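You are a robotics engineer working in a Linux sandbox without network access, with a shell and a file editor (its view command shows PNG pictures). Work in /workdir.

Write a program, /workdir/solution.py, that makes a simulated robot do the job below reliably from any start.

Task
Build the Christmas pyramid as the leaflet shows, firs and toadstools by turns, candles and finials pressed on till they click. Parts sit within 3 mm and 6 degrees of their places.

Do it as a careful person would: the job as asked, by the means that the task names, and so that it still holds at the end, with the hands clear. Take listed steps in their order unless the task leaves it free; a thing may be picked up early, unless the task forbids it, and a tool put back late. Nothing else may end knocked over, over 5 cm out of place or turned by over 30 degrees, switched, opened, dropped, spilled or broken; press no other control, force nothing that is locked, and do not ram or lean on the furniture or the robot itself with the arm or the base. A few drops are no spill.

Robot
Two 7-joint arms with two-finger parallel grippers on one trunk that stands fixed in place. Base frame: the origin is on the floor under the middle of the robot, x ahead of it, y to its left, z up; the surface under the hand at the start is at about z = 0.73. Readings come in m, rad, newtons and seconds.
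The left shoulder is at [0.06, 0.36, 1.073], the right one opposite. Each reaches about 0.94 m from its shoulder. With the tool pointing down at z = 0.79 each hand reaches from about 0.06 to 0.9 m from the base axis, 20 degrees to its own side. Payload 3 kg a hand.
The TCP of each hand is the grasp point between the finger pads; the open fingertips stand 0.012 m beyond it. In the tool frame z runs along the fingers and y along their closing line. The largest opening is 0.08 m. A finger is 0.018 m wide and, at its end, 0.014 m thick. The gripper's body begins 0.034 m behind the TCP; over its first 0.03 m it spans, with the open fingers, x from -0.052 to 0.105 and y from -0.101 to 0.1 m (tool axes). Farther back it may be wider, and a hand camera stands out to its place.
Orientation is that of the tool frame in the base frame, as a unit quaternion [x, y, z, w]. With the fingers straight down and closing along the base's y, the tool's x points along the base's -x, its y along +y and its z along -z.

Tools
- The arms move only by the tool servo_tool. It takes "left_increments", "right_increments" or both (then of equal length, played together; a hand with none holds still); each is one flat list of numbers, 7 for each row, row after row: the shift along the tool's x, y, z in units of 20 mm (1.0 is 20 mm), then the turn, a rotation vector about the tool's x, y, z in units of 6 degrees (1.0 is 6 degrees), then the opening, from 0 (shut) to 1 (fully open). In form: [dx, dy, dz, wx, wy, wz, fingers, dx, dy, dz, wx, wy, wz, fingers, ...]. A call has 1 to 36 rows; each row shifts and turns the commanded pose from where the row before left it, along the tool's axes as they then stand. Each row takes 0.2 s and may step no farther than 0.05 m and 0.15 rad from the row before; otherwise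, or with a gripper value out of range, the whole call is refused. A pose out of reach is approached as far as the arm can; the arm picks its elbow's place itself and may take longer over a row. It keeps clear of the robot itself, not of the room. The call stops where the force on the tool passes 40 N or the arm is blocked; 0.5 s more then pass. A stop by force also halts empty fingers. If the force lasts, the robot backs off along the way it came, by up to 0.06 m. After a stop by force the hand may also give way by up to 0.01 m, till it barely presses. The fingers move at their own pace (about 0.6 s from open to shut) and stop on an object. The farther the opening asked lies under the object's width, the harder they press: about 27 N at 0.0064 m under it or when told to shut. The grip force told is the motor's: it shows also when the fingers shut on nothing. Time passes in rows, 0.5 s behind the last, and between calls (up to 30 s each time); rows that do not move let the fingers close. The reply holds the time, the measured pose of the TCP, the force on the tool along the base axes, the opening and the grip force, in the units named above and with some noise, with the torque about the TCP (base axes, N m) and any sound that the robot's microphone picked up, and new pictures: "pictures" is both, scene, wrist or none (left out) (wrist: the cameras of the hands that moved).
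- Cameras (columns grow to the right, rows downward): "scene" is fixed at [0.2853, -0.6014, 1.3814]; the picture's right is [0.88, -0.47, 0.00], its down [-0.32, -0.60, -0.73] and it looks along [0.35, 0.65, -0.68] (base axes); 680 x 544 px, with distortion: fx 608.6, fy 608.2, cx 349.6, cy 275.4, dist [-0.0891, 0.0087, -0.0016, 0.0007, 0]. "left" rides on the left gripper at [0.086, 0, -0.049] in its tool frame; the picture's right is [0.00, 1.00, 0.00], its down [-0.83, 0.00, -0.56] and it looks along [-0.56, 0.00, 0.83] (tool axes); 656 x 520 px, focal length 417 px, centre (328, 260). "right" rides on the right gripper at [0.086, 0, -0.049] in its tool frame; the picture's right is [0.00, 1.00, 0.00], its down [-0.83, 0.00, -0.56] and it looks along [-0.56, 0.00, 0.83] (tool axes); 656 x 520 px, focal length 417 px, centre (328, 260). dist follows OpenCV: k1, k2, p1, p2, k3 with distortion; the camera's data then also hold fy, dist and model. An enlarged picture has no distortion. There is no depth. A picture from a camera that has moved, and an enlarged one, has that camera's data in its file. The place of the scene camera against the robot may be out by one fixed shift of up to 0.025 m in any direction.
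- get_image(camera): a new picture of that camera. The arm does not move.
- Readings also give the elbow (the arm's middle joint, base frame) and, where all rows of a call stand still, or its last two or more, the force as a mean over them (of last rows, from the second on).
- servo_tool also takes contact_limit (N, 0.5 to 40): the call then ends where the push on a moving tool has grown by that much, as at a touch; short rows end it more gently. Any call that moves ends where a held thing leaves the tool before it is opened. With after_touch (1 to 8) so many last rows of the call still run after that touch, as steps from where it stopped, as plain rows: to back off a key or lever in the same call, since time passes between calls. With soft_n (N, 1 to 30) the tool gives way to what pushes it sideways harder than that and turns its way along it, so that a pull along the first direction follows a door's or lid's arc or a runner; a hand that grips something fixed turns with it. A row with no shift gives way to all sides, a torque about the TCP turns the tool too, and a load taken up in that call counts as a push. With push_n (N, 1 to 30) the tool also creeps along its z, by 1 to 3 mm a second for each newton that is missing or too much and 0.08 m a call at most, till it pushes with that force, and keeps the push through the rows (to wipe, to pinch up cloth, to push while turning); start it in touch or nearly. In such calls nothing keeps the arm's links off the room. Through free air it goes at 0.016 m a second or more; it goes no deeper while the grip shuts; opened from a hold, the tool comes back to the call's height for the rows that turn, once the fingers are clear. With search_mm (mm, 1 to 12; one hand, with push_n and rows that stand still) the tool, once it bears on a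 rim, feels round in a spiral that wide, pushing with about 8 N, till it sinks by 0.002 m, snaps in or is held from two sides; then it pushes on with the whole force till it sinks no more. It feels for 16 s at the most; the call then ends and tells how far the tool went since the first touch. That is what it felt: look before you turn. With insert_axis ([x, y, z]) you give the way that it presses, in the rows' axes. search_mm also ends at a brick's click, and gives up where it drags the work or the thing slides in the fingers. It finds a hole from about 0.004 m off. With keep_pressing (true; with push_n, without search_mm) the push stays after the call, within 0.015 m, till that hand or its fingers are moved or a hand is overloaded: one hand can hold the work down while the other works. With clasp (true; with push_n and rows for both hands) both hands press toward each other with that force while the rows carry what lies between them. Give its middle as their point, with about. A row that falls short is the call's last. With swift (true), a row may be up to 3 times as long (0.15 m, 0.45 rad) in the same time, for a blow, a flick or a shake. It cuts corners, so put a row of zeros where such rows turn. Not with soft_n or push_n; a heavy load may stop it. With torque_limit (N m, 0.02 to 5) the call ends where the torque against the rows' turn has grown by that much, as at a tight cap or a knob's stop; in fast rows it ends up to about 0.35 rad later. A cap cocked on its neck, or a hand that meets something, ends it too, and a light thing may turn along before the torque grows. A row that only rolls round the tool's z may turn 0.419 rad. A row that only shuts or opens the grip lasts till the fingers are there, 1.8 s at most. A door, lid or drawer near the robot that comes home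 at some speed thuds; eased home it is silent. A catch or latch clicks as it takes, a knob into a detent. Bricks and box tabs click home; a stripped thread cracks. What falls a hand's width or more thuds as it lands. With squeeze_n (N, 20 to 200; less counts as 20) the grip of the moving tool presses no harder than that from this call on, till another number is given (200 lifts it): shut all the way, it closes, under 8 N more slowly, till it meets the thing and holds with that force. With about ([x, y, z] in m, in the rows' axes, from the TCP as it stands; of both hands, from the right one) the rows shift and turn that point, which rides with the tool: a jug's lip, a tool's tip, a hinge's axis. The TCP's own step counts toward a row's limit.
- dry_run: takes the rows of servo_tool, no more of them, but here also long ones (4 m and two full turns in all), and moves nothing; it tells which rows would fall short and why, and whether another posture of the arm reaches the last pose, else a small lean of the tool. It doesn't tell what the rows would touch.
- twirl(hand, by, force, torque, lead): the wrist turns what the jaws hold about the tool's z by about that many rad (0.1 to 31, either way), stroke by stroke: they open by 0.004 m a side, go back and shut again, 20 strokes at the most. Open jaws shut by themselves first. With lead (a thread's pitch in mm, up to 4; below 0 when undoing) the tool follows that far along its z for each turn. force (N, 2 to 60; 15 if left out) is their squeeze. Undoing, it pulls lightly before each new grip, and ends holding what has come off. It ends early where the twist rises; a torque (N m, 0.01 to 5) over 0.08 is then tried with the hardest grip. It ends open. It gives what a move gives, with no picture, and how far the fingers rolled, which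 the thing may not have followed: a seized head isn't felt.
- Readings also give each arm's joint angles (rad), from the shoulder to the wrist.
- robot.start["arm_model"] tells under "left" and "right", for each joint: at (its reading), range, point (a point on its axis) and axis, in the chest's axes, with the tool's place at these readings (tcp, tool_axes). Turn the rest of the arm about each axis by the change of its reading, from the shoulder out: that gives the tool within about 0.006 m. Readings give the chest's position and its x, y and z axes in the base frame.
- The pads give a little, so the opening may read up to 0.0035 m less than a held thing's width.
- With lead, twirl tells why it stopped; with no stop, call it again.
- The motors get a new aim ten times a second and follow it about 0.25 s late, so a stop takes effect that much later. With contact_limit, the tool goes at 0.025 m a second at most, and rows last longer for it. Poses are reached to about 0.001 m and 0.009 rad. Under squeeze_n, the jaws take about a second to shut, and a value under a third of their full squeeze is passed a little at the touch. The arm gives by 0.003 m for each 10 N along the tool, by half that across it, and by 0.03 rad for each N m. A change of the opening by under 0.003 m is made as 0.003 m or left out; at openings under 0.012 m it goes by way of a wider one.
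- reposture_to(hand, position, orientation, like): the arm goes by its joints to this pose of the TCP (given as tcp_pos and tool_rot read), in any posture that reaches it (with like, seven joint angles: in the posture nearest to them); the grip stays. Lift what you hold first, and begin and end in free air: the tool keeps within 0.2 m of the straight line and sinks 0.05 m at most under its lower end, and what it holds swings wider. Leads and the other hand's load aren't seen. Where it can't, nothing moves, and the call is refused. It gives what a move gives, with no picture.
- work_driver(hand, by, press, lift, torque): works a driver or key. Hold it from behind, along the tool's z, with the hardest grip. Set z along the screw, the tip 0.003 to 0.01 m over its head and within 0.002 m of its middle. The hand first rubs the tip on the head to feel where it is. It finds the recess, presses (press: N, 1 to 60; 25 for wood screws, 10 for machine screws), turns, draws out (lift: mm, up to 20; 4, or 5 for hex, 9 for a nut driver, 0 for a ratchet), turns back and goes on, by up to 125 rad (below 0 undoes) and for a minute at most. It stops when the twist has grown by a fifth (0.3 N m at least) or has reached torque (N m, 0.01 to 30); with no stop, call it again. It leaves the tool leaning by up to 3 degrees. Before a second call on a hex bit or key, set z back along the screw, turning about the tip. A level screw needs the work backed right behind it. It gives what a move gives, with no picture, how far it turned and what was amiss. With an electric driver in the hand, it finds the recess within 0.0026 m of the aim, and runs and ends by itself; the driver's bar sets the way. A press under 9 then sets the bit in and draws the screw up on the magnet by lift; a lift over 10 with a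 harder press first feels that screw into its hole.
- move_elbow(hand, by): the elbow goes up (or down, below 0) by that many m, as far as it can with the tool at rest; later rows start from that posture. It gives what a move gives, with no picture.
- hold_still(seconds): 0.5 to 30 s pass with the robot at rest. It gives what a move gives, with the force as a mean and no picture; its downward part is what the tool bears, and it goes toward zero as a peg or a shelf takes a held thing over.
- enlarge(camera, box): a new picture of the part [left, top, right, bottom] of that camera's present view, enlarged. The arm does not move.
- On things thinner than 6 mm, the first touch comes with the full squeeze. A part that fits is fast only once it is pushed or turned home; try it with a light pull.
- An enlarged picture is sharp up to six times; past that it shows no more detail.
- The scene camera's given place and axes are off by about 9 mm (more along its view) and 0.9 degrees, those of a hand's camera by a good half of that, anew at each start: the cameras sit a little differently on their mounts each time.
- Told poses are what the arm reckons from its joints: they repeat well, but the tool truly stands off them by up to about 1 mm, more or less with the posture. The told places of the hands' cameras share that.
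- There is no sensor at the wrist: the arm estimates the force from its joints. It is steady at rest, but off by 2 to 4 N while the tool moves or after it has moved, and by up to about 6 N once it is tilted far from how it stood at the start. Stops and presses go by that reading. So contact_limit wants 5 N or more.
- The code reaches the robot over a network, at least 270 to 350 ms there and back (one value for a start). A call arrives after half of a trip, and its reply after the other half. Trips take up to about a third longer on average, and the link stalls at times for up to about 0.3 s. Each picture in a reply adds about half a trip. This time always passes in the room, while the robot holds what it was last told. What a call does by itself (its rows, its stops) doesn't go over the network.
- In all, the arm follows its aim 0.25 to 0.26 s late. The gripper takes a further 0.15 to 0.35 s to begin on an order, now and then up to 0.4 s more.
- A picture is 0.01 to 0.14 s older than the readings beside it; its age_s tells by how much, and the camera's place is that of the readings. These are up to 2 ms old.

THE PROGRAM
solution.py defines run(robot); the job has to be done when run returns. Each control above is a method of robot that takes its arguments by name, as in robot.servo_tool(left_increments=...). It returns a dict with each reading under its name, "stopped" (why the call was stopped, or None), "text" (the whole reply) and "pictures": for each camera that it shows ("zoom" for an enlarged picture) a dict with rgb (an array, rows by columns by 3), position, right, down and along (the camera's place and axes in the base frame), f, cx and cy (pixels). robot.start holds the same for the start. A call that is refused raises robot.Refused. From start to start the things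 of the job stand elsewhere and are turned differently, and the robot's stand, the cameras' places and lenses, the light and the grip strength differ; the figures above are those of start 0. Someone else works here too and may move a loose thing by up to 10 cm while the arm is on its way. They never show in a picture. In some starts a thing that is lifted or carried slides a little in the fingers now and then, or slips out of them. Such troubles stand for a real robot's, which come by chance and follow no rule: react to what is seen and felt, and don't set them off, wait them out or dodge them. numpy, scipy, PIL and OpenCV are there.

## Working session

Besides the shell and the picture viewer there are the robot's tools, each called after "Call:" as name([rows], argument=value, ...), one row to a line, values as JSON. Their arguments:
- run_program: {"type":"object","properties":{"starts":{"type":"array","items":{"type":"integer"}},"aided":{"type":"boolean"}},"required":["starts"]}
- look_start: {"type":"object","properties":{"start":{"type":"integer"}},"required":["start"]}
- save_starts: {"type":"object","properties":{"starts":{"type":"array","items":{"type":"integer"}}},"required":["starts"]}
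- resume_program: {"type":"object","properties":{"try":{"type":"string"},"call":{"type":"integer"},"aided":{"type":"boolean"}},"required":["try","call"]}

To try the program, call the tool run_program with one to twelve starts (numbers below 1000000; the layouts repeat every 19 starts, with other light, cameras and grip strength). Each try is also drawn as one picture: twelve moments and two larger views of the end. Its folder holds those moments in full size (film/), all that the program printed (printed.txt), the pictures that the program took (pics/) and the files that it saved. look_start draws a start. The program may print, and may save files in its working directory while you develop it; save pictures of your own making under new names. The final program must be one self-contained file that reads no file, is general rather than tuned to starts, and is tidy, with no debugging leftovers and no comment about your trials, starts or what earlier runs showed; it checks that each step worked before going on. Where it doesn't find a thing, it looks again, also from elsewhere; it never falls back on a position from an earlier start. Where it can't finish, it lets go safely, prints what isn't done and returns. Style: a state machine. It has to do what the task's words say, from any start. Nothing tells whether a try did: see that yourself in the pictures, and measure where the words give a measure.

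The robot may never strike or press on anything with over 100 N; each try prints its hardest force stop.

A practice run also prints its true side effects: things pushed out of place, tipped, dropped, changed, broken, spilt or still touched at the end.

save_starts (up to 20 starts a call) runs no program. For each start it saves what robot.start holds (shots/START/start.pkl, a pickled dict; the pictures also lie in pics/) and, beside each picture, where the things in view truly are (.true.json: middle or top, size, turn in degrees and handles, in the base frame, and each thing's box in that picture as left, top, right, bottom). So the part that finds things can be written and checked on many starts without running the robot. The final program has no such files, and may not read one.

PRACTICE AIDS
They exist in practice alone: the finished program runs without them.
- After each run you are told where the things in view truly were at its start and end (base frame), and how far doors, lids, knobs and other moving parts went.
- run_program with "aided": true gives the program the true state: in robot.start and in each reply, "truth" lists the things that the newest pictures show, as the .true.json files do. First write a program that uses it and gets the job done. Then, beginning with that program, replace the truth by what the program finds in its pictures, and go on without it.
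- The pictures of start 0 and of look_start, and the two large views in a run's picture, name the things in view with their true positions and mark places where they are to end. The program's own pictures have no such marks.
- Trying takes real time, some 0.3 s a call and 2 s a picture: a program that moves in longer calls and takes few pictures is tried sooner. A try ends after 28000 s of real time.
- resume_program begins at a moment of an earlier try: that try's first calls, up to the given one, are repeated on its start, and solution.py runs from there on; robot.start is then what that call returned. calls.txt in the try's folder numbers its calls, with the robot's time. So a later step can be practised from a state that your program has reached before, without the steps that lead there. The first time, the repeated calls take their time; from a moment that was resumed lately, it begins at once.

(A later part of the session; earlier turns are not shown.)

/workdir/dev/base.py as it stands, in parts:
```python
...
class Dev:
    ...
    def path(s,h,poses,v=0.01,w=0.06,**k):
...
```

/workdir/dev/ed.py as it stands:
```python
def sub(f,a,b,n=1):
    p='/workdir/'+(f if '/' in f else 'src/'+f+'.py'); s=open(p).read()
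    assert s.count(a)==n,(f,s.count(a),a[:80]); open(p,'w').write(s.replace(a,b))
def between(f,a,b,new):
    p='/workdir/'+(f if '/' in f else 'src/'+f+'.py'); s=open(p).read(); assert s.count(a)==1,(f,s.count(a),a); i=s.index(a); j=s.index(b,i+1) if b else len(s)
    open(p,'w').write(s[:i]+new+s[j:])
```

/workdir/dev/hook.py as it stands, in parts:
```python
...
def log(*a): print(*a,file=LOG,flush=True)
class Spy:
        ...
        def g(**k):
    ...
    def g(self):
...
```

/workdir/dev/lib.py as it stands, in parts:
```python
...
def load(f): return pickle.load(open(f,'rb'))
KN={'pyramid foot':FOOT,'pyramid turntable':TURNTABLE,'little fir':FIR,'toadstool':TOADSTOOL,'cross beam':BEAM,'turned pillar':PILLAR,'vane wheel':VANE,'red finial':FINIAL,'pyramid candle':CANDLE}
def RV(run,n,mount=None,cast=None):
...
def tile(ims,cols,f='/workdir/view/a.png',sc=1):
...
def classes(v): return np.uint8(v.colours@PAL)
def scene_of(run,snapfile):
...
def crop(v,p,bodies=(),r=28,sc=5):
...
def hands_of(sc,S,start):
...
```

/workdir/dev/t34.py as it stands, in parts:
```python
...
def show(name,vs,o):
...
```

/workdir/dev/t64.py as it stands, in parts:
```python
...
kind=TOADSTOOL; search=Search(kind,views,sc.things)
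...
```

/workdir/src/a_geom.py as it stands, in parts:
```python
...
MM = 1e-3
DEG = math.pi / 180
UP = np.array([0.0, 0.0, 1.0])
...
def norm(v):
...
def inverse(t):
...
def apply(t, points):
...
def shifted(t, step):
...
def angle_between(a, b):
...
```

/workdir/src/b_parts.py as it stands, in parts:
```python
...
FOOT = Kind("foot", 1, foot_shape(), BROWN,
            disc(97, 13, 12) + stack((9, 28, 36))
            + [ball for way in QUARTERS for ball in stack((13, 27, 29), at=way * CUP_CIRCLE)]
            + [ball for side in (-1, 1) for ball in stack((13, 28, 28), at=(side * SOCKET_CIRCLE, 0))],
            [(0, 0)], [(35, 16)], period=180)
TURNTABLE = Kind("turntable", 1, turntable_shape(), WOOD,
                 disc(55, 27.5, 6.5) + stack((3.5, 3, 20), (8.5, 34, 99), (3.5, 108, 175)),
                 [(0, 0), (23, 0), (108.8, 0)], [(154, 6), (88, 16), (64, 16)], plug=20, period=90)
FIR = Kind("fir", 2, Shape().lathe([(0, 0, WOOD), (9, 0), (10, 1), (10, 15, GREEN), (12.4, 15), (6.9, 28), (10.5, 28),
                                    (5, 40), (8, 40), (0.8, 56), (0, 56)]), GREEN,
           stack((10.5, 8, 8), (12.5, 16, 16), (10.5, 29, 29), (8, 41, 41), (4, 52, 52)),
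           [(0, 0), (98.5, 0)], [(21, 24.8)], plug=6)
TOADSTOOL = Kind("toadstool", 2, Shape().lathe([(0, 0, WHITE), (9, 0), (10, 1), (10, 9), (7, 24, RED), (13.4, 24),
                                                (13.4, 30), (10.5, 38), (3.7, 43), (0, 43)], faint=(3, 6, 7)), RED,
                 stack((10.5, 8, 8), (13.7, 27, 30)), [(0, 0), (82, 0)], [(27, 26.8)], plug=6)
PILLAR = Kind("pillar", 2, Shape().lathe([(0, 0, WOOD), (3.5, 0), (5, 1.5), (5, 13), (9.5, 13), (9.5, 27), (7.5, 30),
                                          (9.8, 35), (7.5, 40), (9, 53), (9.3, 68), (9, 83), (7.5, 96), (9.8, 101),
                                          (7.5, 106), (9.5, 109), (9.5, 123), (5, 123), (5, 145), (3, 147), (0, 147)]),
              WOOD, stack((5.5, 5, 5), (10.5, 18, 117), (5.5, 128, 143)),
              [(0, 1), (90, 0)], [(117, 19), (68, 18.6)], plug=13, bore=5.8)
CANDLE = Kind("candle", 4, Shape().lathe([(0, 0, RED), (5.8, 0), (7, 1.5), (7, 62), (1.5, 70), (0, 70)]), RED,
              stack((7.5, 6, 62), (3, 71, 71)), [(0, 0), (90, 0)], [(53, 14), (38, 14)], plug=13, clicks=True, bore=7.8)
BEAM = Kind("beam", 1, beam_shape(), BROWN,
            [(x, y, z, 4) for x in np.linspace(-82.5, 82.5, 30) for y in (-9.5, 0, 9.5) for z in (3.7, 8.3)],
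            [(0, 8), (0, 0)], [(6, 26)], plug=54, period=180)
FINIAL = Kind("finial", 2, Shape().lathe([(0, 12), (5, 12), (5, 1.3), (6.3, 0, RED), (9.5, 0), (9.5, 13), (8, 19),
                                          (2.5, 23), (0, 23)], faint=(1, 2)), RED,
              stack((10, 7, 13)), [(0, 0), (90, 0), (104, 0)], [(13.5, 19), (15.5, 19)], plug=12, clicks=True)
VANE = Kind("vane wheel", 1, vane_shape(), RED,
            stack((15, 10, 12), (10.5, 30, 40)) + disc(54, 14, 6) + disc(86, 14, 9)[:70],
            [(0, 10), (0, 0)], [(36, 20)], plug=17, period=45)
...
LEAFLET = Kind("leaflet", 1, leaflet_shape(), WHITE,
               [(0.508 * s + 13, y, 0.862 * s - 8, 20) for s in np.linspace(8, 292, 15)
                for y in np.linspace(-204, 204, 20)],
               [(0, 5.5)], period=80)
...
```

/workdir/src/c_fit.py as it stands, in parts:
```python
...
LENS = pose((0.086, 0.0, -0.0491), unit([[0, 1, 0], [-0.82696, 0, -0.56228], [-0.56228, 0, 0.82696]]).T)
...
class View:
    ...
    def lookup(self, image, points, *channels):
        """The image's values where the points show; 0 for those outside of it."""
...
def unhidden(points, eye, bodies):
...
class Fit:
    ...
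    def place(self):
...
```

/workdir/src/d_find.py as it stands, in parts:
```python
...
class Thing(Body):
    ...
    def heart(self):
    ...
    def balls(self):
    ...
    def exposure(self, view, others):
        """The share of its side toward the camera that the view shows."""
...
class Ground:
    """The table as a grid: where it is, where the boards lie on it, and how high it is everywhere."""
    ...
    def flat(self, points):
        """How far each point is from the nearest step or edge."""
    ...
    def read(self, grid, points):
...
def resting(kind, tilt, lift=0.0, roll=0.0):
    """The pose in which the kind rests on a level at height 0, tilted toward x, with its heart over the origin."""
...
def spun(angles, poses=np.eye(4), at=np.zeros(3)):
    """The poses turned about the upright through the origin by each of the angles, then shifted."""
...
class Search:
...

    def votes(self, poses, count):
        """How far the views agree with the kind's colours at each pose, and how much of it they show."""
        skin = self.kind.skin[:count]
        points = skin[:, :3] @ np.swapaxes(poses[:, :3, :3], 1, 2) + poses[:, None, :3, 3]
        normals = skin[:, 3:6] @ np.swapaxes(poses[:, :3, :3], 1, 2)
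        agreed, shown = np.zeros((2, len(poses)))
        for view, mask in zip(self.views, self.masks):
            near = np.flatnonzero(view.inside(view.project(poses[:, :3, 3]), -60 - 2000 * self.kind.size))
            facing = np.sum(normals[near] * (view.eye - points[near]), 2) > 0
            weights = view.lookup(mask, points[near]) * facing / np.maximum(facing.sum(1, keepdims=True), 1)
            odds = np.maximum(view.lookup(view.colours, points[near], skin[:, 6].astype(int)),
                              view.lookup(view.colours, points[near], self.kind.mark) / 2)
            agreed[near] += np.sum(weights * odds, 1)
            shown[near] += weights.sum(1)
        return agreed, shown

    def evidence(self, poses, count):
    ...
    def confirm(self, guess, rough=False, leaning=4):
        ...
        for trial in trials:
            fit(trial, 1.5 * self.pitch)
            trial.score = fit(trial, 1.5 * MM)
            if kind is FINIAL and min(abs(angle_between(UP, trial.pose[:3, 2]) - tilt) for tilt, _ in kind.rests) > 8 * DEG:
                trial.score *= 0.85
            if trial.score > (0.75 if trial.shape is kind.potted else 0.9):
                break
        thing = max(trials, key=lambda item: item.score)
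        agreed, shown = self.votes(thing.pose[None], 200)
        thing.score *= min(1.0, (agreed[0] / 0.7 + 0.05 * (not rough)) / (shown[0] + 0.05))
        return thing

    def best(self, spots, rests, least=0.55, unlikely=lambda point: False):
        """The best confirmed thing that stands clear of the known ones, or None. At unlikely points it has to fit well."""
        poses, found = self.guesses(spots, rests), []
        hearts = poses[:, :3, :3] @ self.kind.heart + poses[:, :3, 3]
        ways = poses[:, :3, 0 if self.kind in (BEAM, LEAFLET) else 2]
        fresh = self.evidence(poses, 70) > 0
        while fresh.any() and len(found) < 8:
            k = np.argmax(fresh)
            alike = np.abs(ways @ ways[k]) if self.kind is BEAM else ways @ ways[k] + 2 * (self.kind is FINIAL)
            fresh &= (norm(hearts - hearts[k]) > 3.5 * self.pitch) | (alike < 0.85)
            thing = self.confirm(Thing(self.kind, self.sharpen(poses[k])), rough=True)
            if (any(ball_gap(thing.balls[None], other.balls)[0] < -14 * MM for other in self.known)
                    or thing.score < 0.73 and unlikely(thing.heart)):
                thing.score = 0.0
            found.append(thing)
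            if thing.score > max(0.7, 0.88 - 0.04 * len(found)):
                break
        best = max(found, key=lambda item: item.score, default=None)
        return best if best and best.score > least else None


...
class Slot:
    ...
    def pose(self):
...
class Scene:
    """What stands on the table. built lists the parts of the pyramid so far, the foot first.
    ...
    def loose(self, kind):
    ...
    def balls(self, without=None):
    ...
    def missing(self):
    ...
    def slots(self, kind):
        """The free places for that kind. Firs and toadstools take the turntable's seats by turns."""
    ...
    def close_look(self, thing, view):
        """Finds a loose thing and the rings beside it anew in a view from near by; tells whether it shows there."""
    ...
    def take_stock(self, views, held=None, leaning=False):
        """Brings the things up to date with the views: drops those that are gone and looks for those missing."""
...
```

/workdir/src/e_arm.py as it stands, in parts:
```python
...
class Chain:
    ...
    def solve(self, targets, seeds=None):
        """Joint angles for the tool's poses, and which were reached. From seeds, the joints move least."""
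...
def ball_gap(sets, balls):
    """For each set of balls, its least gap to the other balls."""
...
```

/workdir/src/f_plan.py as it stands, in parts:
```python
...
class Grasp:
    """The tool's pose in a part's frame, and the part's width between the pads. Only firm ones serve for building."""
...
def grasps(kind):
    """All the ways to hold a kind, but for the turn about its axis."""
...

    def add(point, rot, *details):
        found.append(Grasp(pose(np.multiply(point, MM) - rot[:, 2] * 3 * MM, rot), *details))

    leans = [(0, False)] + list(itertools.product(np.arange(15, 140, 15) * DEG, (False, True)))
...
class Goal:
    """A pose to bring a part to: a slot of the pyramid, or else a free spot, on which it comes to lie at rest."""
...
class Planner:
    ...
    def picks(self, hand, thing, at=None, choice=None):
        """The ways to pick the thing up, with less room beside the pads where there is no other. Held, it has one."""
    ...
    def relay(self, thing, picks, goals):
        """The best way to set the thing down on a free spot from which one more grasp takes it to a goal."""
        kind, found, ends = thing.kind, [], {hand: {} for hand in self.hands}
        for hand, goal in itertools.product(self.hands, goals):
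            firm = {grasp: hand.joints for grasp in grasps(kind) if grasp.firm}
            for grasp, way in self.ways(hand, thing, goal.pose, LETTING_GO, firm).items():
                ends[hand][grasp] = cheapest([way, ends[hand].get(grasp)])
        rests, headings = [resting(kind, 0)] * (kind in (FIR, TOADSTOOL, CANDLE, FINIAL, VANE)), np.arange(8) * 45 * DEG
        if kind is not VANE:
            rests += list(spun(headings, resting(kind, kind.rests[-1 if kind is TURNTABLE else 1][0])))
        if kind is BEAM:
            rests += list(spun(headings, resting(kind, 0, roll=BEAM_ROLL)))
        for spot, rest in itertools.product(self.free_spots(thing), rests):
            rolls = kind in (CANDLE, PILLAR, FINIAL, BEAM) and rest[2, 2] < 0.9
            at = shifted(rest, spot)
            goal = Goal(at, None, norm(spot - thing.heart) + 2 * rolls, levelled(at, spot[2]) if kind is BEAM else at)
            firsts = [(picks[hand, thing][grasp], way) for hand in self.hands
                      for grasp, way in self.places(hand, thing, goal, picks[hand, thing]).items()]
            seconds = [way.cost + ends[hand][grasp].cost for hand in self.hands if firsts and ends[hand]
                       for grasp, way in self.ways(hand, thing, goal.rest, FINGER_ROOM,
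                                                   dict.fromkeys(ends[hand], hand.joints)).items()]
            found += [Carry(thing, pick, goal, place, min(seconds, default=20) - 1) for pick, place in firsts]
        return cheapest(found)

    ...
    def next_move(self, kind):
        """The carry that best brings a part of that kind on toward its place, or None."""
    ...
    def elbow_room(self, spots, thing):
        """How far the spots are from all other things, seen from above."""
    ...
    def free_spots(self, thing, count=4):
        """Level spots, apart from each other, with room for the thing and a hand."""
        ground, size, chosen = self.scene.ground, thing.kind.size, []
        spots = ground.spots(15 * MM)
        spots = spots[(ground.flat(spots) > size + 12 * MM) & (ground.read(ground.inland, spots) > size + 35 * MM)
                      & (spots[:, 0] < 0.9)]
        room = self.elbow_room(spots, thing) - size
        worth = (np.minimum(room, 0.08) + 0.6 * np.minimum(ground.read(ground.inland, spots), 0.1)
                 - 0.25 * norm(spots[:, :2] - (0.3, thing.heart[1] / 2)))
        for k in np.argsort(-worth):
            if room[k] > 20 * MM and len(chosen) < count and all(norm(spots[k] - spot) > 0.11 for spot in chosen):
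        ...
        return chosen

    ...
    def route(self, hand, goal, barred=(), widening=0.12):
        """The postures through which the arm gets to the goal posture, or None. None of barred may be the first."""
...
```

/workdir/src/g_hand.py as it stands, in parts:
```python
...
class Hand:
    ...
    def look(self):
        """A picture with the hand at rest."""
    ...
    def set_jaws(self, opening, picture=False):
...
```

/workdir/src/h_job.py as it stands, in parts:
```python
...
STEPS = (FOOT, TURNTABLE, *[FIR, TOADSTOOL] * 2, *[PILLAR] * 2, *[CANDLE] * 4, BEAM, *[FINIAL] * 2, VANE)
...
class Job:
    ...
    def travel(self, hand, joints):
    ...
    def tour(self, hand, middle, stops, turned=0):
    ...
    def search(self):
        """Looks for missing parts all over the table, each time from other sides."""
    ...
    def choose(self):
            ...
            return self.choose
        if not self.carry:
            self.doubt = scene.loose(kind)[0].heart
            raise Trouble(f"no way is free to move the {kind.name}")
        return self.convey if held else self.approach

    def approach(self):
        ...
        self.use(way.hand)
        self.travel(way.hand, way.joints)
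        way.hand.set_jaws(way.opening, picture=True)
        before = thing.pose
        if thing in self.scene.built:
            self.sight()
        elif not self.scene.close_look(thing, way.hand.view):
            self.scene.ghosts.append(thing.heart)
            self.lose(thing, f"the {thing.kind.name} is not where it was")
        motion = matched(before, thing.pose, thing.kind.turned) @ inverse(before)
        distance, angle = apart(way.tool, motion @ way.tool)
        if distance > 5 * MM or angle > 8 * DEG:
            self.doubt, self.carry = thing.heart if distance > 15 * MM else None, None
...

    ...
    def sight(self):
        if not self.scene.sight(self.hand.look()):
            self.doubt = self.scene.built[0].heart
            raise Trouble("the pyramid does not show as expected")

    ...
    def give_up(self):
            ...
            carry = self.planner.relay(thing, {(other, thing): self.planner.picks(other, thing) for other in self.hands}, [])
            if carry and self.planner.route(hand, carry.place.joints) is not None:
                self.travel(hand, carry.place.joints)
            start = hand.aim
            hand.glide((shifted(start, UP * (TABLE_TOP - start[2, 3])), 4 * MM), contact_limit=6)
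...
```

View /workdir/view/a.png

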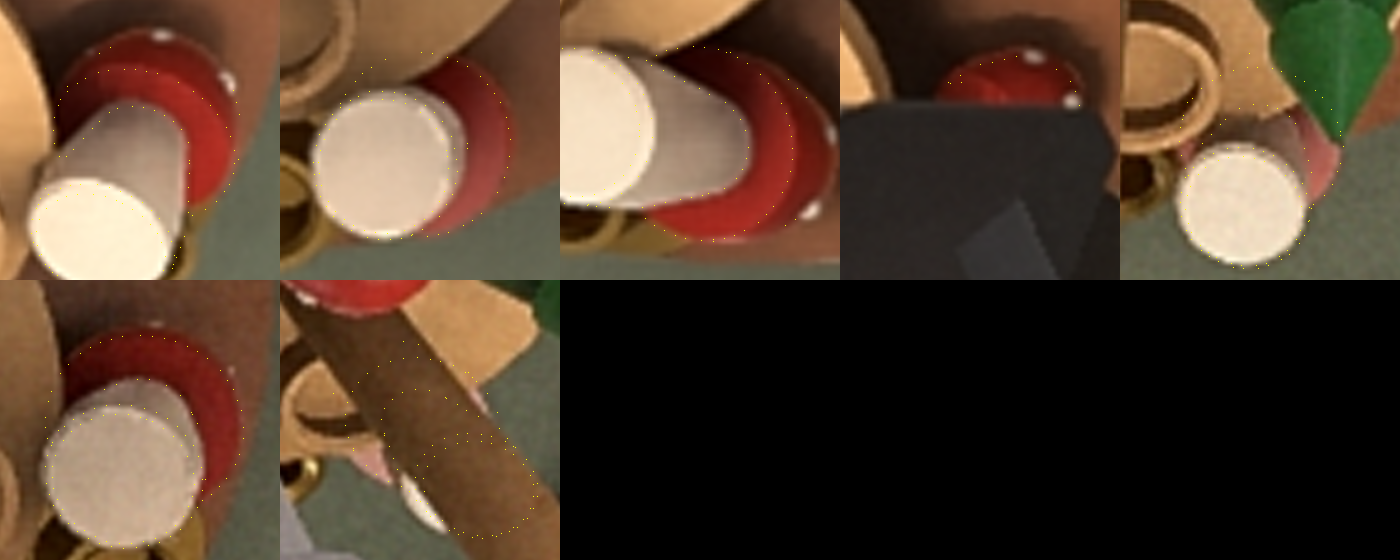

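```bash
cd /workdir && export OMP_NUM_THREADS=1 OPENBLAS_NUM_THREADS=1 && sed -n 1,135p src/c_fit.py; cat >> dev/t64.py <<'E'
print(search.votes(t.pose[None],200))
ims=[]
for v in views:
    c=crop(v,tr,[t])
    if c is not None:
        v.rgb=classes(v)[:,:,::-1]; ims.append(crop(v,tr,[t]))
tile(ims,5)
E
python3 dev/t64.py | tail -1
```

```text
# ------------------------------------------------------------------ seeing

LENS = pose((0.086, 0.0, -0.0491), unit([[0, 1, 0], [-0.82696, 0, -0.56228], [-0.56228, 0, 0.82696]]).T)
TABLE_HUE = np.array([-0.055, -0.195])
HUES = {RED: ((0.85, 0.05), (1.6, -0.05), 0.2), GREEN: ((-0.38, -0.22), (-0.72, -0.55), 0.12),
        WOOD: ((0.29, -0.16), (0.43, -0.42), 0.055), BROWN: ((0.31, 0.01), (0.52, -0.26), 0.05),
        WHITE: ((0.13, 0.09), (0.17, 0.05), 0.05), BOARD: ((0.01, 0.31), (0.05, 0.25), 0.055),
        TABLE: ((-0.01, -0.01), (0.0, 0.01), 0.05)}
OPPONENT = np.array([[1, 1, 1], [3, -3, 0], [1.5, 1.5, -3]], np.float32) / 3


class View:
    """A picture of a hand's camera. mount is how the camera really sits against its told place."""

    def __init__(self, picture, opening, mount=np.eye(4), cast=None, bias=np.zeros(3)):
        self.picture, self.rgb, self.opening = picture, np.asarray(picture["rgb"]), opening
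        axes = np.column_stack([picture["right"], picture["down"], picture["along"]])
        self.told = pose(picture["position"] + bias, Rotation.from_matrix(axes).as_matrix())
        self.tool = self.told @ inverse(LENS)
        self.pose = self.told @ mount
        self.f = picture["f"]
        self.centre = np.array([picture["cx"], picture["cy"]]) - 0.5
        self.size = np.array(self.rgb.shape[1::-1])
        self.image = cv2.GaussianBlur(self.rgb.astype(np.float32) @ OPPONENT.T, (0, 0), 0.8)
        self.maps, self.shadows = {}, {}
        self.fingers = Body(finger_shape(round(opening / MM)), self.tool)
        self.screens = [self.fingers]
        logs = np.log(cv2.GaussianBlur(self.rgb.astype(np.float32), (0, 0), 1) + 4)
        self.hues = logs[..., ::2] - logs[..., 1:2]
        self.cast = self.table_hue() if cast is None else cast

    def table_hue(self):
        """The hue of the green table top in this camera and light: the logs of red and of blue over green."""
        hues, hue = self.hues[::4, ::4].reshape(-1, 2), TABLE_HUE
        for spread in (0.08, 0.06, 0.05, 0.04, 0.03, 0.03):
            hue = np.average(hues, 0, np.exp(-0.5 * (norm(hues - hue) / spread) ** 2) + 1e-9)
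        return hue

    def colours(self):
        """For each pixel, how likely each of the colours is."""
        hues, odds = self.hues - self.cast.astype(np.float32), np.full(self.hues.shape[:2] + (8,), 0.08, np.float32)
        for colour, (a, b, spread) in HUES.items():
            off, way = hues - np.float32(a), np.float32(b) - np.float32(a)
            off -= np.clip(off @ way / (way @ way), 0, 1)[..., None] * way
            odds[..., colour] = np.exp(-0.5 * (off[..., 0] ** 2 + off[..., 1] ** 2) / spread ** 2)
        return odds / odds.sum(2, keepdims=True)

    def uncovered(self, bodies):
        """1 for the pixels in which neither the hand nor any of the bodies show, else 0."""
        mask = np.ones(self.rgb.shape[:2], np.uint8)
        for body in [*self.screens, *bodies]:
            key = body.shape, body.pose.tobytes(), self.pose.tobytes()
            if key not in self.shadows:
                pieces = [apply(body.pose, piece) for piece in body.shape.pieces]
                pieces = [points[(points - self.eye) @ self.pose[:3, 2] > 0.01] for points in pieces]
                self.shadows[key] = [cv2.convexHull(np.round(self.project(points)).astype(np.int32))
                                     for points in pieces if len(points) > 2]
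            for hull in self.shadows[key]:
                cv2.fillConvexPoly(mask, hull, 0)
        return cv2.erode(mask, np.ones((3, 3), np.uint8))

    def lookup(self, image, points, *channels):
        """The image's values where the points show; 0 for those outside of it."""
        pixels = self.project(points)
        x, y = np.moveaxis(np.clip(pixels + 0.5, 0, self.size - 1).astype(np.int32), -1, 0)
        return image[(y, x, *channels)] * self.inside(pixels, 0)

    @property
    def eye(self):
        return self.pose[:3, 3]

    def project(self, points):
        d = (points - self.eye) @ self.pose[:3, :3]
        return self.f * d[..., :2] / np.maximum(d[..., 2:], 1e-3) + self.centre

    def inside(self, pixels, border=3):
        return np.all((pixels > border) & (pixels < self.size - 1 - border), axis=-1)

    def rays(self, pixels):
        d = (np.asarray(pixels, float) - self.centre) / self.f
        return np.concatenate([d, np.ones_like(d[..., :1])], -1) @ self.pose[:3, :3].T

    def on_level(self, pixels, z):
        d = self.rays(pixels)
        return self.eye + d * (z - self.eye[2]) / np.minimum(d[..., 2:], -1e-3)

    @staticmethod
    def read(image, pixels):
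        flat = pixels.reshape(-1, 2).astype(np.float32)
        padded = np.vstack([flat, np.zeros((-len(flat) % 256 or 256, 2), np.float32)]).reshape(-1, 256, 2)
        out = cv2.remap(image, padded, None, cv2.INTER_LINEAR, borderMode=cv2.BORDER_REPLICATE)
        return out.reshape(-1, *image.shape[2:])[:len(flat)].reshape(pixels.shape[:-1] + image.shape[2:])

    def grain(self, blur):
        """Direction and strength of the edges at every pixel, as a doubled angle."""
        if blur not in self.maps:
            level = cv2.blur(self.image[..., 0], (5, 5))[..., None] + 20
            gx = cv2.Sobel(self.image, cv2.CV_32F, 1, 0, scale=1 / 8) / level
            gy = cv2.Sobel(self.image, cv2.CV_32F, 0, 1, scale=1 / 8) / level
            xx, yy, xy = (gx * gx).sum(2), (gy * gy).sum(2), (gx * gy).sum(2)
            doubled = np.dstack([xx - yy, 2 * xy]) / (xx + yy + 0.035 ** 2)[..., None]
            self.maps[blur] = cv2.GaussianBlur(doubled, (0, 0), blur)
        return self.maps[blur]

    def profiles(self, pixels, normals, reach):
        """Along each normal: the places of the edges and how much each is worth."""
        steps = np.arange(-reach - 2, reach + 3, dtype=float)
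        line = pixels[:, None] + normals[:, None] * steps[:, None]
        side = normals[:, None, ::-1] * (1, -1)
        values = sum(self.read(self.image, line + side * k) for k in (-1.5, 0, 1.5)) / 3
        slope = norm(values[:, 2:] - values[:, :-2]) / 2
        left, mid, right = slope[:, :-2], slope[:, 1:-1], slope[:, 2:]
        strength = mid / (values[:, 2:-2, 0] + 20)
        worth = ((mid > left) & (mid >= right)) * strength ** 2 / (strength ** 2 + 0.025 ** 2)
        worth *= 0.5 + 0.5 * np.minimum(1, strength / 0.12)
        return steps[2:-2] + np.clip((right - left) / np.maximum(4 * mid - 2 * left - 2 * right, 1e-6), -1, 1), worth


class Body:
    """A shape at a pose."""

    def __init__(self, shape, at):
        self.shape, self.pose = shape, np.array(at, float)

    def hides(self, points, eye):
        back = inverse(self.pose)
        points, eye = apply(back, points), apply(back, eye)
        middle, radius = self.shape.ball
        d = eye - points
        share = np.clip(np.sum((middle - points) * d, 1) / np.sum(d * d, 1), 0, 1)
        near = norm(points + d * share[:, None] - middle) < radius
        hidden = np.zeros(len(points), bool)
(array([2.6]), array([6.]))
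```

View /workdir/view/a.png

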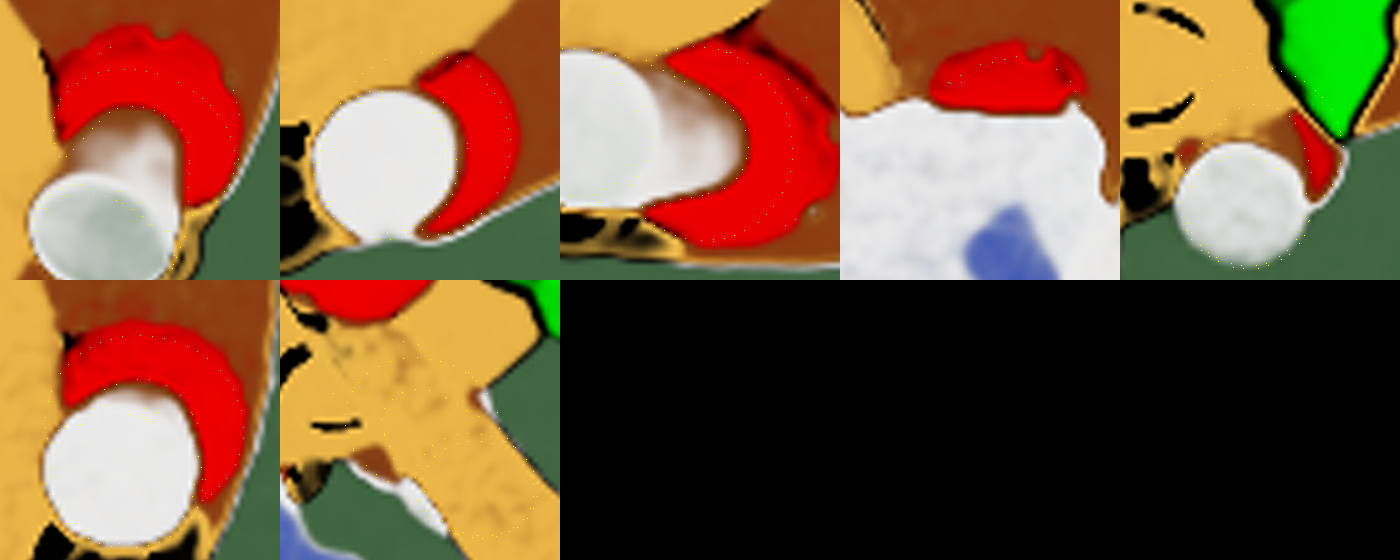

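```bash
cd /workdir && export OMP_NUM_THREADS=1 OPENBLAS_NUM_THREADS=1 && python3 - <<'E'
exec(open('dev/ed.py').read())
# occlusion-aware colour check
sub('d_find','''    def votes(self, poses, count):
        """How far the views agree with the kind's colours at each pose, and how much of it they show."""
''','''    def votes(self, poses, count, screens=()):
        """How far the views agree with the kind's colours at each pose, and how much of it they show past the screens."""
''')
sub('d_find','''            odds = np.maximum(view.lookup(view.colours, points[near], skin''','''            if screens and len(near):
                weights *= unhidden((points + normals * MM).reshape(-1, 3), view.eye, screens).reshape(weights.shape)
            odds = np.maximum(view.lookup(view.colours, points[near], skin''')
sub('d_find','''        agreed, shown = self.votes(thing.pose[None], 200)
        thing.score''','''        agreed, shown = self.votes(thing.pose[None], 200, self.known + [thing] if kind.plug and kind is not TURNTABLE else ())
        thing.score''')
sub('d_find','''self.evidence(poses, 70) > 0
''','''self.evidence(poses, 70) > -0.25
''')
# grasps in which the camera loses sight of the part's lower end
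sub('f_plan','''    def add(point, rot, *details):
        found.append(Grasp(pose(np.multiply(point, MM) - rot[:, 2] * 3 * MM, rot), *details))
''','''    def add(point, rot, width, cost, firm=True):
        tool = pose(np.multiply(point, MM) - rot[:, 2] * 3 * MM, rot)
        blind = kind.turned and angle_between(UP, inverse(tool @ LENS)[:3, 3]) > 38 * DEG
        found.append(Grasp(tool, width, cost + 2 * blind, firm))
''')
sub('f_plan','''        if kind is not VANE:
            rests += list(spun(headings, resting(kind, kind.rests[-1 if kind is TURNTABLE else 1][0])))
''','''        for tilt, _ in kind.rests[1:3 if kind is TURNTABLE else 2] if kind is not VANE else ():
            rests += list(spun(headings, resting(kind, tilt)))
''')
sub('f_plan','''            rolls = kind in (CANDLE, PILLAR, FINIAL, BEAM) and rest[2, 2] < 0.9
''','''            rolls = kind not in (FIR, TOADSTOOL) and rest[2, 2] < 0.9
''')
sub('h_job','''        self.travel(way.hand, way.joints)
        way.hand.set_jaws(way.opening, picture=True)
        before = thing.pose
        if thing in self.scene.built:
            self.sight()
        elif not self.scene.close_look(thing, way.hand.view):
''','''        self.travel(way.hand, way.joints)
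        way.hand.set_jaws(way.opening, picture=True)
        before, view = thing.pose, way.hand.view
        if thing not in self.scene.built and thing.exposure(view, []) < 0.25:
            view = next(iter(self.tour(way.hand, thing.heart, [(0, 0, 0, -10, 0.26)])), view)
            self.travel(way.hand, way.joints)
            way.hand.set_jaws(way.opening)
        if thing in self.scene.built:
            self.sight()
        elif not self.scene.close_look(thing, view):
''')
sub('h_job','''        if not self.scene.sight(self.hand.look()):
''','''        """Fits the pyramid to the hand's view, as far as that shows it."""
        view = self.hand.look()
        if max(thing.exposure(view, []) for thing in self.scene.built) > 0.2 and not self.scene.sight(view):
''')
sub('h_job','''        if not self.carry:
            self.doubt = scene.loose(kind)[0].heart
''','''        if not self.carry:
            self.doubt, self.hand.trust = scene.loose(kind)[0].heart, 2
''')
sub('h_job','''            if carry and self.planner.route(hand, carry.place.joints) is not None:
                self.travel(hand, carry.place.joints)
''','''            steps = [(spot - apply(hand.tool @ hand.grasp, thing.kind.middle)) * (1, 1, 0)
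                     for spot in self.planner.free_spots(thing)]
            postures = [carry.place.joints] if carry else []
            postures += [hand.chain.solve(shifted(hand.tool, step), hand.joints)[0][0] for step in steps]
            for joints in postures:
                if self.planner.route(hand, joints) is not None:
                    self.travel(hand, joints)
                    break
''')
E
python3 dev/t64.py | head -12; python3 - <<'E'
exec(open('/workdir/dev/lib.py').read())
for k in (TURNTABLE,PILLAR,CANDLE,FIR,TOADSTOOL,FINIAL,VANE,FOOT):
    print(k.name,[(int(round(angle_between(-UP,g.tool[:3,2])/DEG)),'u' if g.tool[2,0]>0 else 'l',int(g.tool[2,3]*1e3)) for g in grasps(k) if angle_between(UP,inverse(g.tool@LENS)[:3,3])>38*DEG and abs(g.tool[0,3])<0.0032][:30])
E
```

```text
966 [0.7 0.8 0.8]
open [ True]
1500
[765.  145.  775.5] 180.0 [-0.1]
[762.5 142.5 775.5] 180.0 [-0.1]
[765.  145.  775.5] 180.0 [-0.1]
[772.  142.9 766.9] 82.0 [-0.1]
[765.  145.  775.5] 180.0 [-0.2]
0.6817765764989872 [766.1 145.6 776.2] 157.01957091717043 [np.float64(1.2084211132367233), np.float64(-1.878081334791835), np.float64(100.0), np.float64(100.0), np.float64(100.0)]
0.45654972280261213 [765.9 146.  776.6] 156.5716982717127 [np.float64(1.6501257213389666), np.float64(-1.561553198172449), np.float64(100.0), np.float64(100.0), np.float64(100.0)]
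0.6796693739477323 [765.6 145.9 777.6] 156.0831296433213 [np.float64(2.5651822487045424), np.float64(-1.1819277601966236), np.float64(100.0), np.float64(100.0), np.float64(100.0)]
(array([2.6]), array([6.]))
turntable [(45, 'l', 156), (60, 'l', 155), (75, 'l', 154), (90, 'l', 154), (90, 'u', 154), (105, 'u', 153), (120, 'u', 152)]
pillar [(60, 'l', 118), (75, 'l', 117), (90, 'l', 117), (90, 'u', 117), (105, 'l', 116), (105, 'u', 116), (120, 'u', 115), (105, 'u', 67), (120, 'u', 66)]
candle [(105, 'u', 52), (120, 'u', 51), (120, 'u', 36), (135, 'u', 35)]
fir []
toadstool [(135, 'u', 24)]
finial []
vane wheel []
foot []
```

```bash
cd /workdir && export OMP_NUM_THREADS=1 OPENBLAS_NUM_THREADS=1 && cat > dev/t65.py <<'E'
exec(open('/workdir/dev/lib.py').read())
import os,re
runs=[r for r in sorted(os.listdir('/workdir/runs')) if r>='016' and os.path.exists('/workdir/runs/%s/ground.pkl'%r) and os.path.exists('/workdir/runs/%s/v022.pkl'%r)]
for run in runs[int(sys.argv[1])::2]:
    L=open('/workdir/runs/%s/log.txt'%run).read(); m=re.search(r'CHOOSE t=\d+ call \d+ view (\d+)',L); n=int(m.group(1))
    if n!=22: print(run,'skip',n); continue
    t0=time.process_time(); views=[RV(run,k) for k in range(13,23)]
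    T=list({(t['name'],*t['centre']):t for k in range(3,13) for t in load('/workdir/runs/%s/v%03d.pkl'%(run,k))['truth'] or () if t['name'] in KN}.values())
    sc=Scene(Ground(views)); sc.take_stock(views); bad=[]
    for t in sc.things:
        if t.kind is LEAFLET or not T: continue
        c=apply(t.pose,t.kind.middle); d=min([norm(c-x['centre']) for x in T if KN[x['name']] is t.kind],default=1)
        if d>6*MM: bad.append((t.kind.name,round(t.score,2),int(d*1e3)))
    print(run,'missing',[k.name for k in sc.missing()],'bad',bad,'min %.2f'%min(t.score for t in sc.things),'cpu %.0f'%(time.process_time()-t0),flush=True)
E
(timeout 570 python3 dev/t65.py 0 > /tmp/a0.txt &  timeout 570 python3 dev/t65.py 1 > /tmp/a1.txt; wait); cat /tmp/a0.txt /tmp/a1.txt
```

```text
016_start38 missing [] bad [] min 0.76 cpu 65
016_start42 missing [] bad [] min 0.71 cpu 62
016_start44 missing [] bad [] min 0.72 cpu 52
018_start48 missing [] bad [] min 0.73 cpu 59
018_start52 missing [] bad [] min 0.76 cpu 66
018_start55 missing [] bad [] min 0.75 cpu 68
019_start57 missing [] bad [] min 0.75 cpu 59
019_start63 missing [] bad [] min 0.74 cpu 62
016_start40 missing [] bad [] min 0.75 cpu 66
016_start43 missing [] bad [] min 0.73 cpu 58
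016_start47 missing [] bad [] min 0.77 cpu 55
018_start49 missing [] bad [] min 0.70 cpu 66
018_start54 missing [] bad [] min 0.75 cpu 65
018_start56 missing [] bad [] min 0.71 cpu 64
019_start59 missing [] bad [] min 0.74 cpu 60
019_start67 missing [] bad [] min 0.73 cpu 63
```

```bash
cd /workdir && export OMP_NUM_THREADS=1 OPENBLAS_NUM_THREADS=1 && cat > dev/t66.py <<'E'
exec(open('/workdir/dev/lib.py').read())
sc,S=scene_of('021_start104','s042_choose'); H,P=hands_of(sc,S,104)
t=sc.loose(TURNTABLE)[0]; t0=time.time()
goals=[Goal(s.pose,s) for s in sc.slots(TURNTABLE)]
c=P.relay(t,{(h,t):P.picks(h,t) for h in H},goals); print(c and (c.cost,c.goal.pose[:3,3]*1e3,angle_between(UP,c.goal.pose[:3,2])/DEG),time.time()-t0)
# the turntable leaning every way at many spots
rng=np.random.default_rng(1)
for k in range(14):
    p=t.heart*(1,1,0)+(rng.uniform(-.06,.06),rng.uniform(-.06,.06),0); p[2]=sc.ground.read(sc.ground.points[...,2],p); a=rng.uniform(0,6.28); keep=t.pose
    t.pose=spun(a,resting(TURNTABLE,23*DEG),p)
    if ball_gap(t.balls[None],sc.balls(t))[0]>0:
        t0=time.time(); c=P.next_move(TURNTABLE); print(p*1e3,int(a/DEG),c and ('%.1f'%c.cost,'slot' if c.goal.slot else 'spot',int(angle_between(-UP,c.place.tool[:3,2])/DEG),c.pick.grasp.cost),'%.0fs'%(time.time()-t0))
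    t.pose=keep
E
python3 dev/t66.py; python3 mk.py dev
```

```text
None 1.2983453273773193
[777.3 455.9 740. ] 51 ('0.2', 'slot', 14, np.float64(0.03426945972600471)) 1s
[829.7 379.3 740. ] 152 ('0.2', 'slot', 14, np.float64(0.03426945972600471)) 1s
[815.2 390.9 740. ] 197 ('0.2', 'slot', 0, 0.0) 1s
[719.1 432.3 740. ] 193 ('0.2', 'slot', 0, 0.0) 1s
[755.4 436.5 740. ] 109 ('0.2', 'slot', 0, 0.0) 1s
[770.3 357.9 740. ] 145 ('0.2', 'slot', 14, np.float64(0.03426945972600471)) 1s
[740.2 373.3 740. ] 269 ('0.2', 'slot', 0, 0.0) 1s
[749.5 400.1 740. ] 352 ('0.2', 'slot', 14, np.float64(0.03426945972600471)) 1s
[831.2 428.8 740. ] 194 ('0.2', 'slot', 0, 0.0) 1s
[749.1 361.1 740. ] 348 ('0.2', 'slot', 14, np.float64(0.03426945972600471)) 1s
[777.8 355.7 740. ] 224 ('0.2', 'slot', 14, np.float64(0.03426945972600471)) 1s
[809.  415.4 740. ] 330 ('0.3', 'slot', 29, np.float64(0.13707783890401884)) 1s
```

```bash
cd /workdir && export OMP_NUM_THREADS=1 OPENBLAS_NUM_THREADS=1 && cat > dev/t67.py <<'E'
exec(open('/workdir/dev/lib.py').read())
print({k.name:int(k.size*1e3) for k in Scene.KINDS})
for run in ['021_start104','019_start57','019_start59','019_start63','019_start67','018_start52','018_start49','018_start55']:
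    fs=sorted(glob.glob('/workdir/runs/%s/s*_choose.pkl'%run)); out=[]
    for kind in (TURNTABLE,PILLAR,BEAM,VANE):
        for f in fs:
            S=load(f)
            if len(S['built'])>=STEPS.index(kind):
                sc,S=scene_of(run,f.split('/')[-1][:-4]); H,P=hands_of(sc,S,int(run.split('start')[1])); t=sc.loose(kind)[0]
                sp=P.free_spots(t); goals=[Goal(s.pose,s) for s in sc.slots(kind)]
                c=P.relay(t,{(h,t):P.picks(h,t) for h in H},goals)
                out.append((kind.name,len(sp),c and round(float(c.cost),1))); break
    print(run,out)
E
python3 dev/t67.py
```

```text
{'foot': 137, 'leaflet': 257, 'turntable': 117, 'vane wheel': 121, 'beam': 87, 'pillar': 74, 'toadstool': 28, 'candle': 36, 'fir': 33, 'finial': 17}
021_start104 [('turntable', 0, None)]
019_start57 [('turntable', 0, None), ('pillar', 4, 5.5), ('beam', 3, 2.8), ('vane wheel', 0, None)]
019_start59 [('turntable', 0, None), ('pillar', 4, 5.7), ('beam', 3, 2.5), ('vane wheel', 0, None)]
019_start63 [('turntable', 0, None), ('pillar', 4, 5.7), ('beam', 3, 2.7), ('vane wheel', 0, None)]
019_start67 [('turntable', 0, None), ('pillar', 4, 5.8), ('beam', 2, None), ('vane wheel', 0, None)]
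018_start52 [('turntable', 0, None), ('pillar', 4, 5.7), ('beam', 0, None), ('vane wheel', 0, None)]
018_start49 [('turntable', 0, None), ('pillar', 4, 5.7), ('beam', 2, 2.6), ('vane wheel', 0, None)]
018_start55 [('turntable', 0, None), ('pillar', 4, 5.7), ('beam', 3, 2.7), ('vane wheel', 0, None)]
```

```bash
cd /workdir && export OMP_NUM_THREADS=1 OPENBLAS_NUM_THREADS=1 && python3 - <<'E'
exec(open('dev/ed.py').read())
sub('f_plan','''        ground, size, chosen = self.scene.ground, thing.kind.size, []
        spots = ground.spots(15 * MM)
        spots = spots[(ground.flat(spots) > size + 12 * MM) & (ground.read(ground.inland, spots) > size + 35 * MM)
                      & (spots[:, 0] < 0.9)]
        room = self.elbow_room(spots, thing) - size
        worth = (np.minimum(room, 0.08) + 0.6 * np.minimum(ground.read(ground.inland, spots), 0.1)
                 - 0.25 * norm(spots[:, :2] - (0.3, thing.heart[1] / 2)))
''','''        ground, size, chosen = self.scene.ground, min(thing.kind.size, 0.087), []
        spots = ground.spots(15 * MM)
        spots = spots[(ground.flat(spots) > min(size + 12 * MM, 0.07)) & (ground.read(ground.inland, spots) > size + 35 * MM)
                      & (spots[:, 0] < 0.9)]
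        room = self.elbow_room(spots, thing) - size
        worth = (np.minimum(room, 0.08) + 0.6 * np.minimum(ground.read(ground.inland, spots), 0.1)
                 + 5 * np.minimum(ground.flat(spots) - size - 12 * MM, 0) - 0.25 * norm(spots[:, :2] - (0.3, thing.heart[1] / 2)))
''')
E
python3 dev/t67.py; python3 mk.py dev
```

```text
{'foot': 137, 'leaflet': 257, 'turntable': 117, 'vane wheel': 121, 'beam': 87, 'pillar': 74, 'toadstool': 28, 'candle': 36, 'fir': 33, 'finial': 17}
021_start104 [('turntable', 3, -0.5)]
019_start57 [('turntable', 4, -0.6), ('pillar', 4, 5.6), ('beam', 4, 2.8), ('vane wheel', 4, -0.4)]
019_start59 [('turntable', 4, -0.5), ('pillar', 4, 5.7), ('beam', 4, 2.5), ('vane wheel', 4, None)]
019_start63 [('turntable', 4, -0.5), ('pillar', 4, 5.7), ('beam', 4, 2.7), ('vane wheel', 4, -0.2)]
019_start67 [('turntable', 4, -0.4), ('pillar', 4, 5.8), ('beam', 4, 2.9), ('vane wheel', 4, -0.3)]
018_start52 [('turntable', 1, None), ('pillar', 4, 5.7), ('beam', 4, 2.7), ('vane wheel', 4, -0.3)]
018_start49 [('turntable', 4, -0.5), ('pillar', 4, 5.7), ('beam', 4, 2.6), ('vane wheel', 4, -0.3)]
018_start55 [('turntable', 4, -0.5), ('pillar', 4, 5.7), ('beam', 4, 2.7), ('vane wheel', 4, -0.2)]
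```

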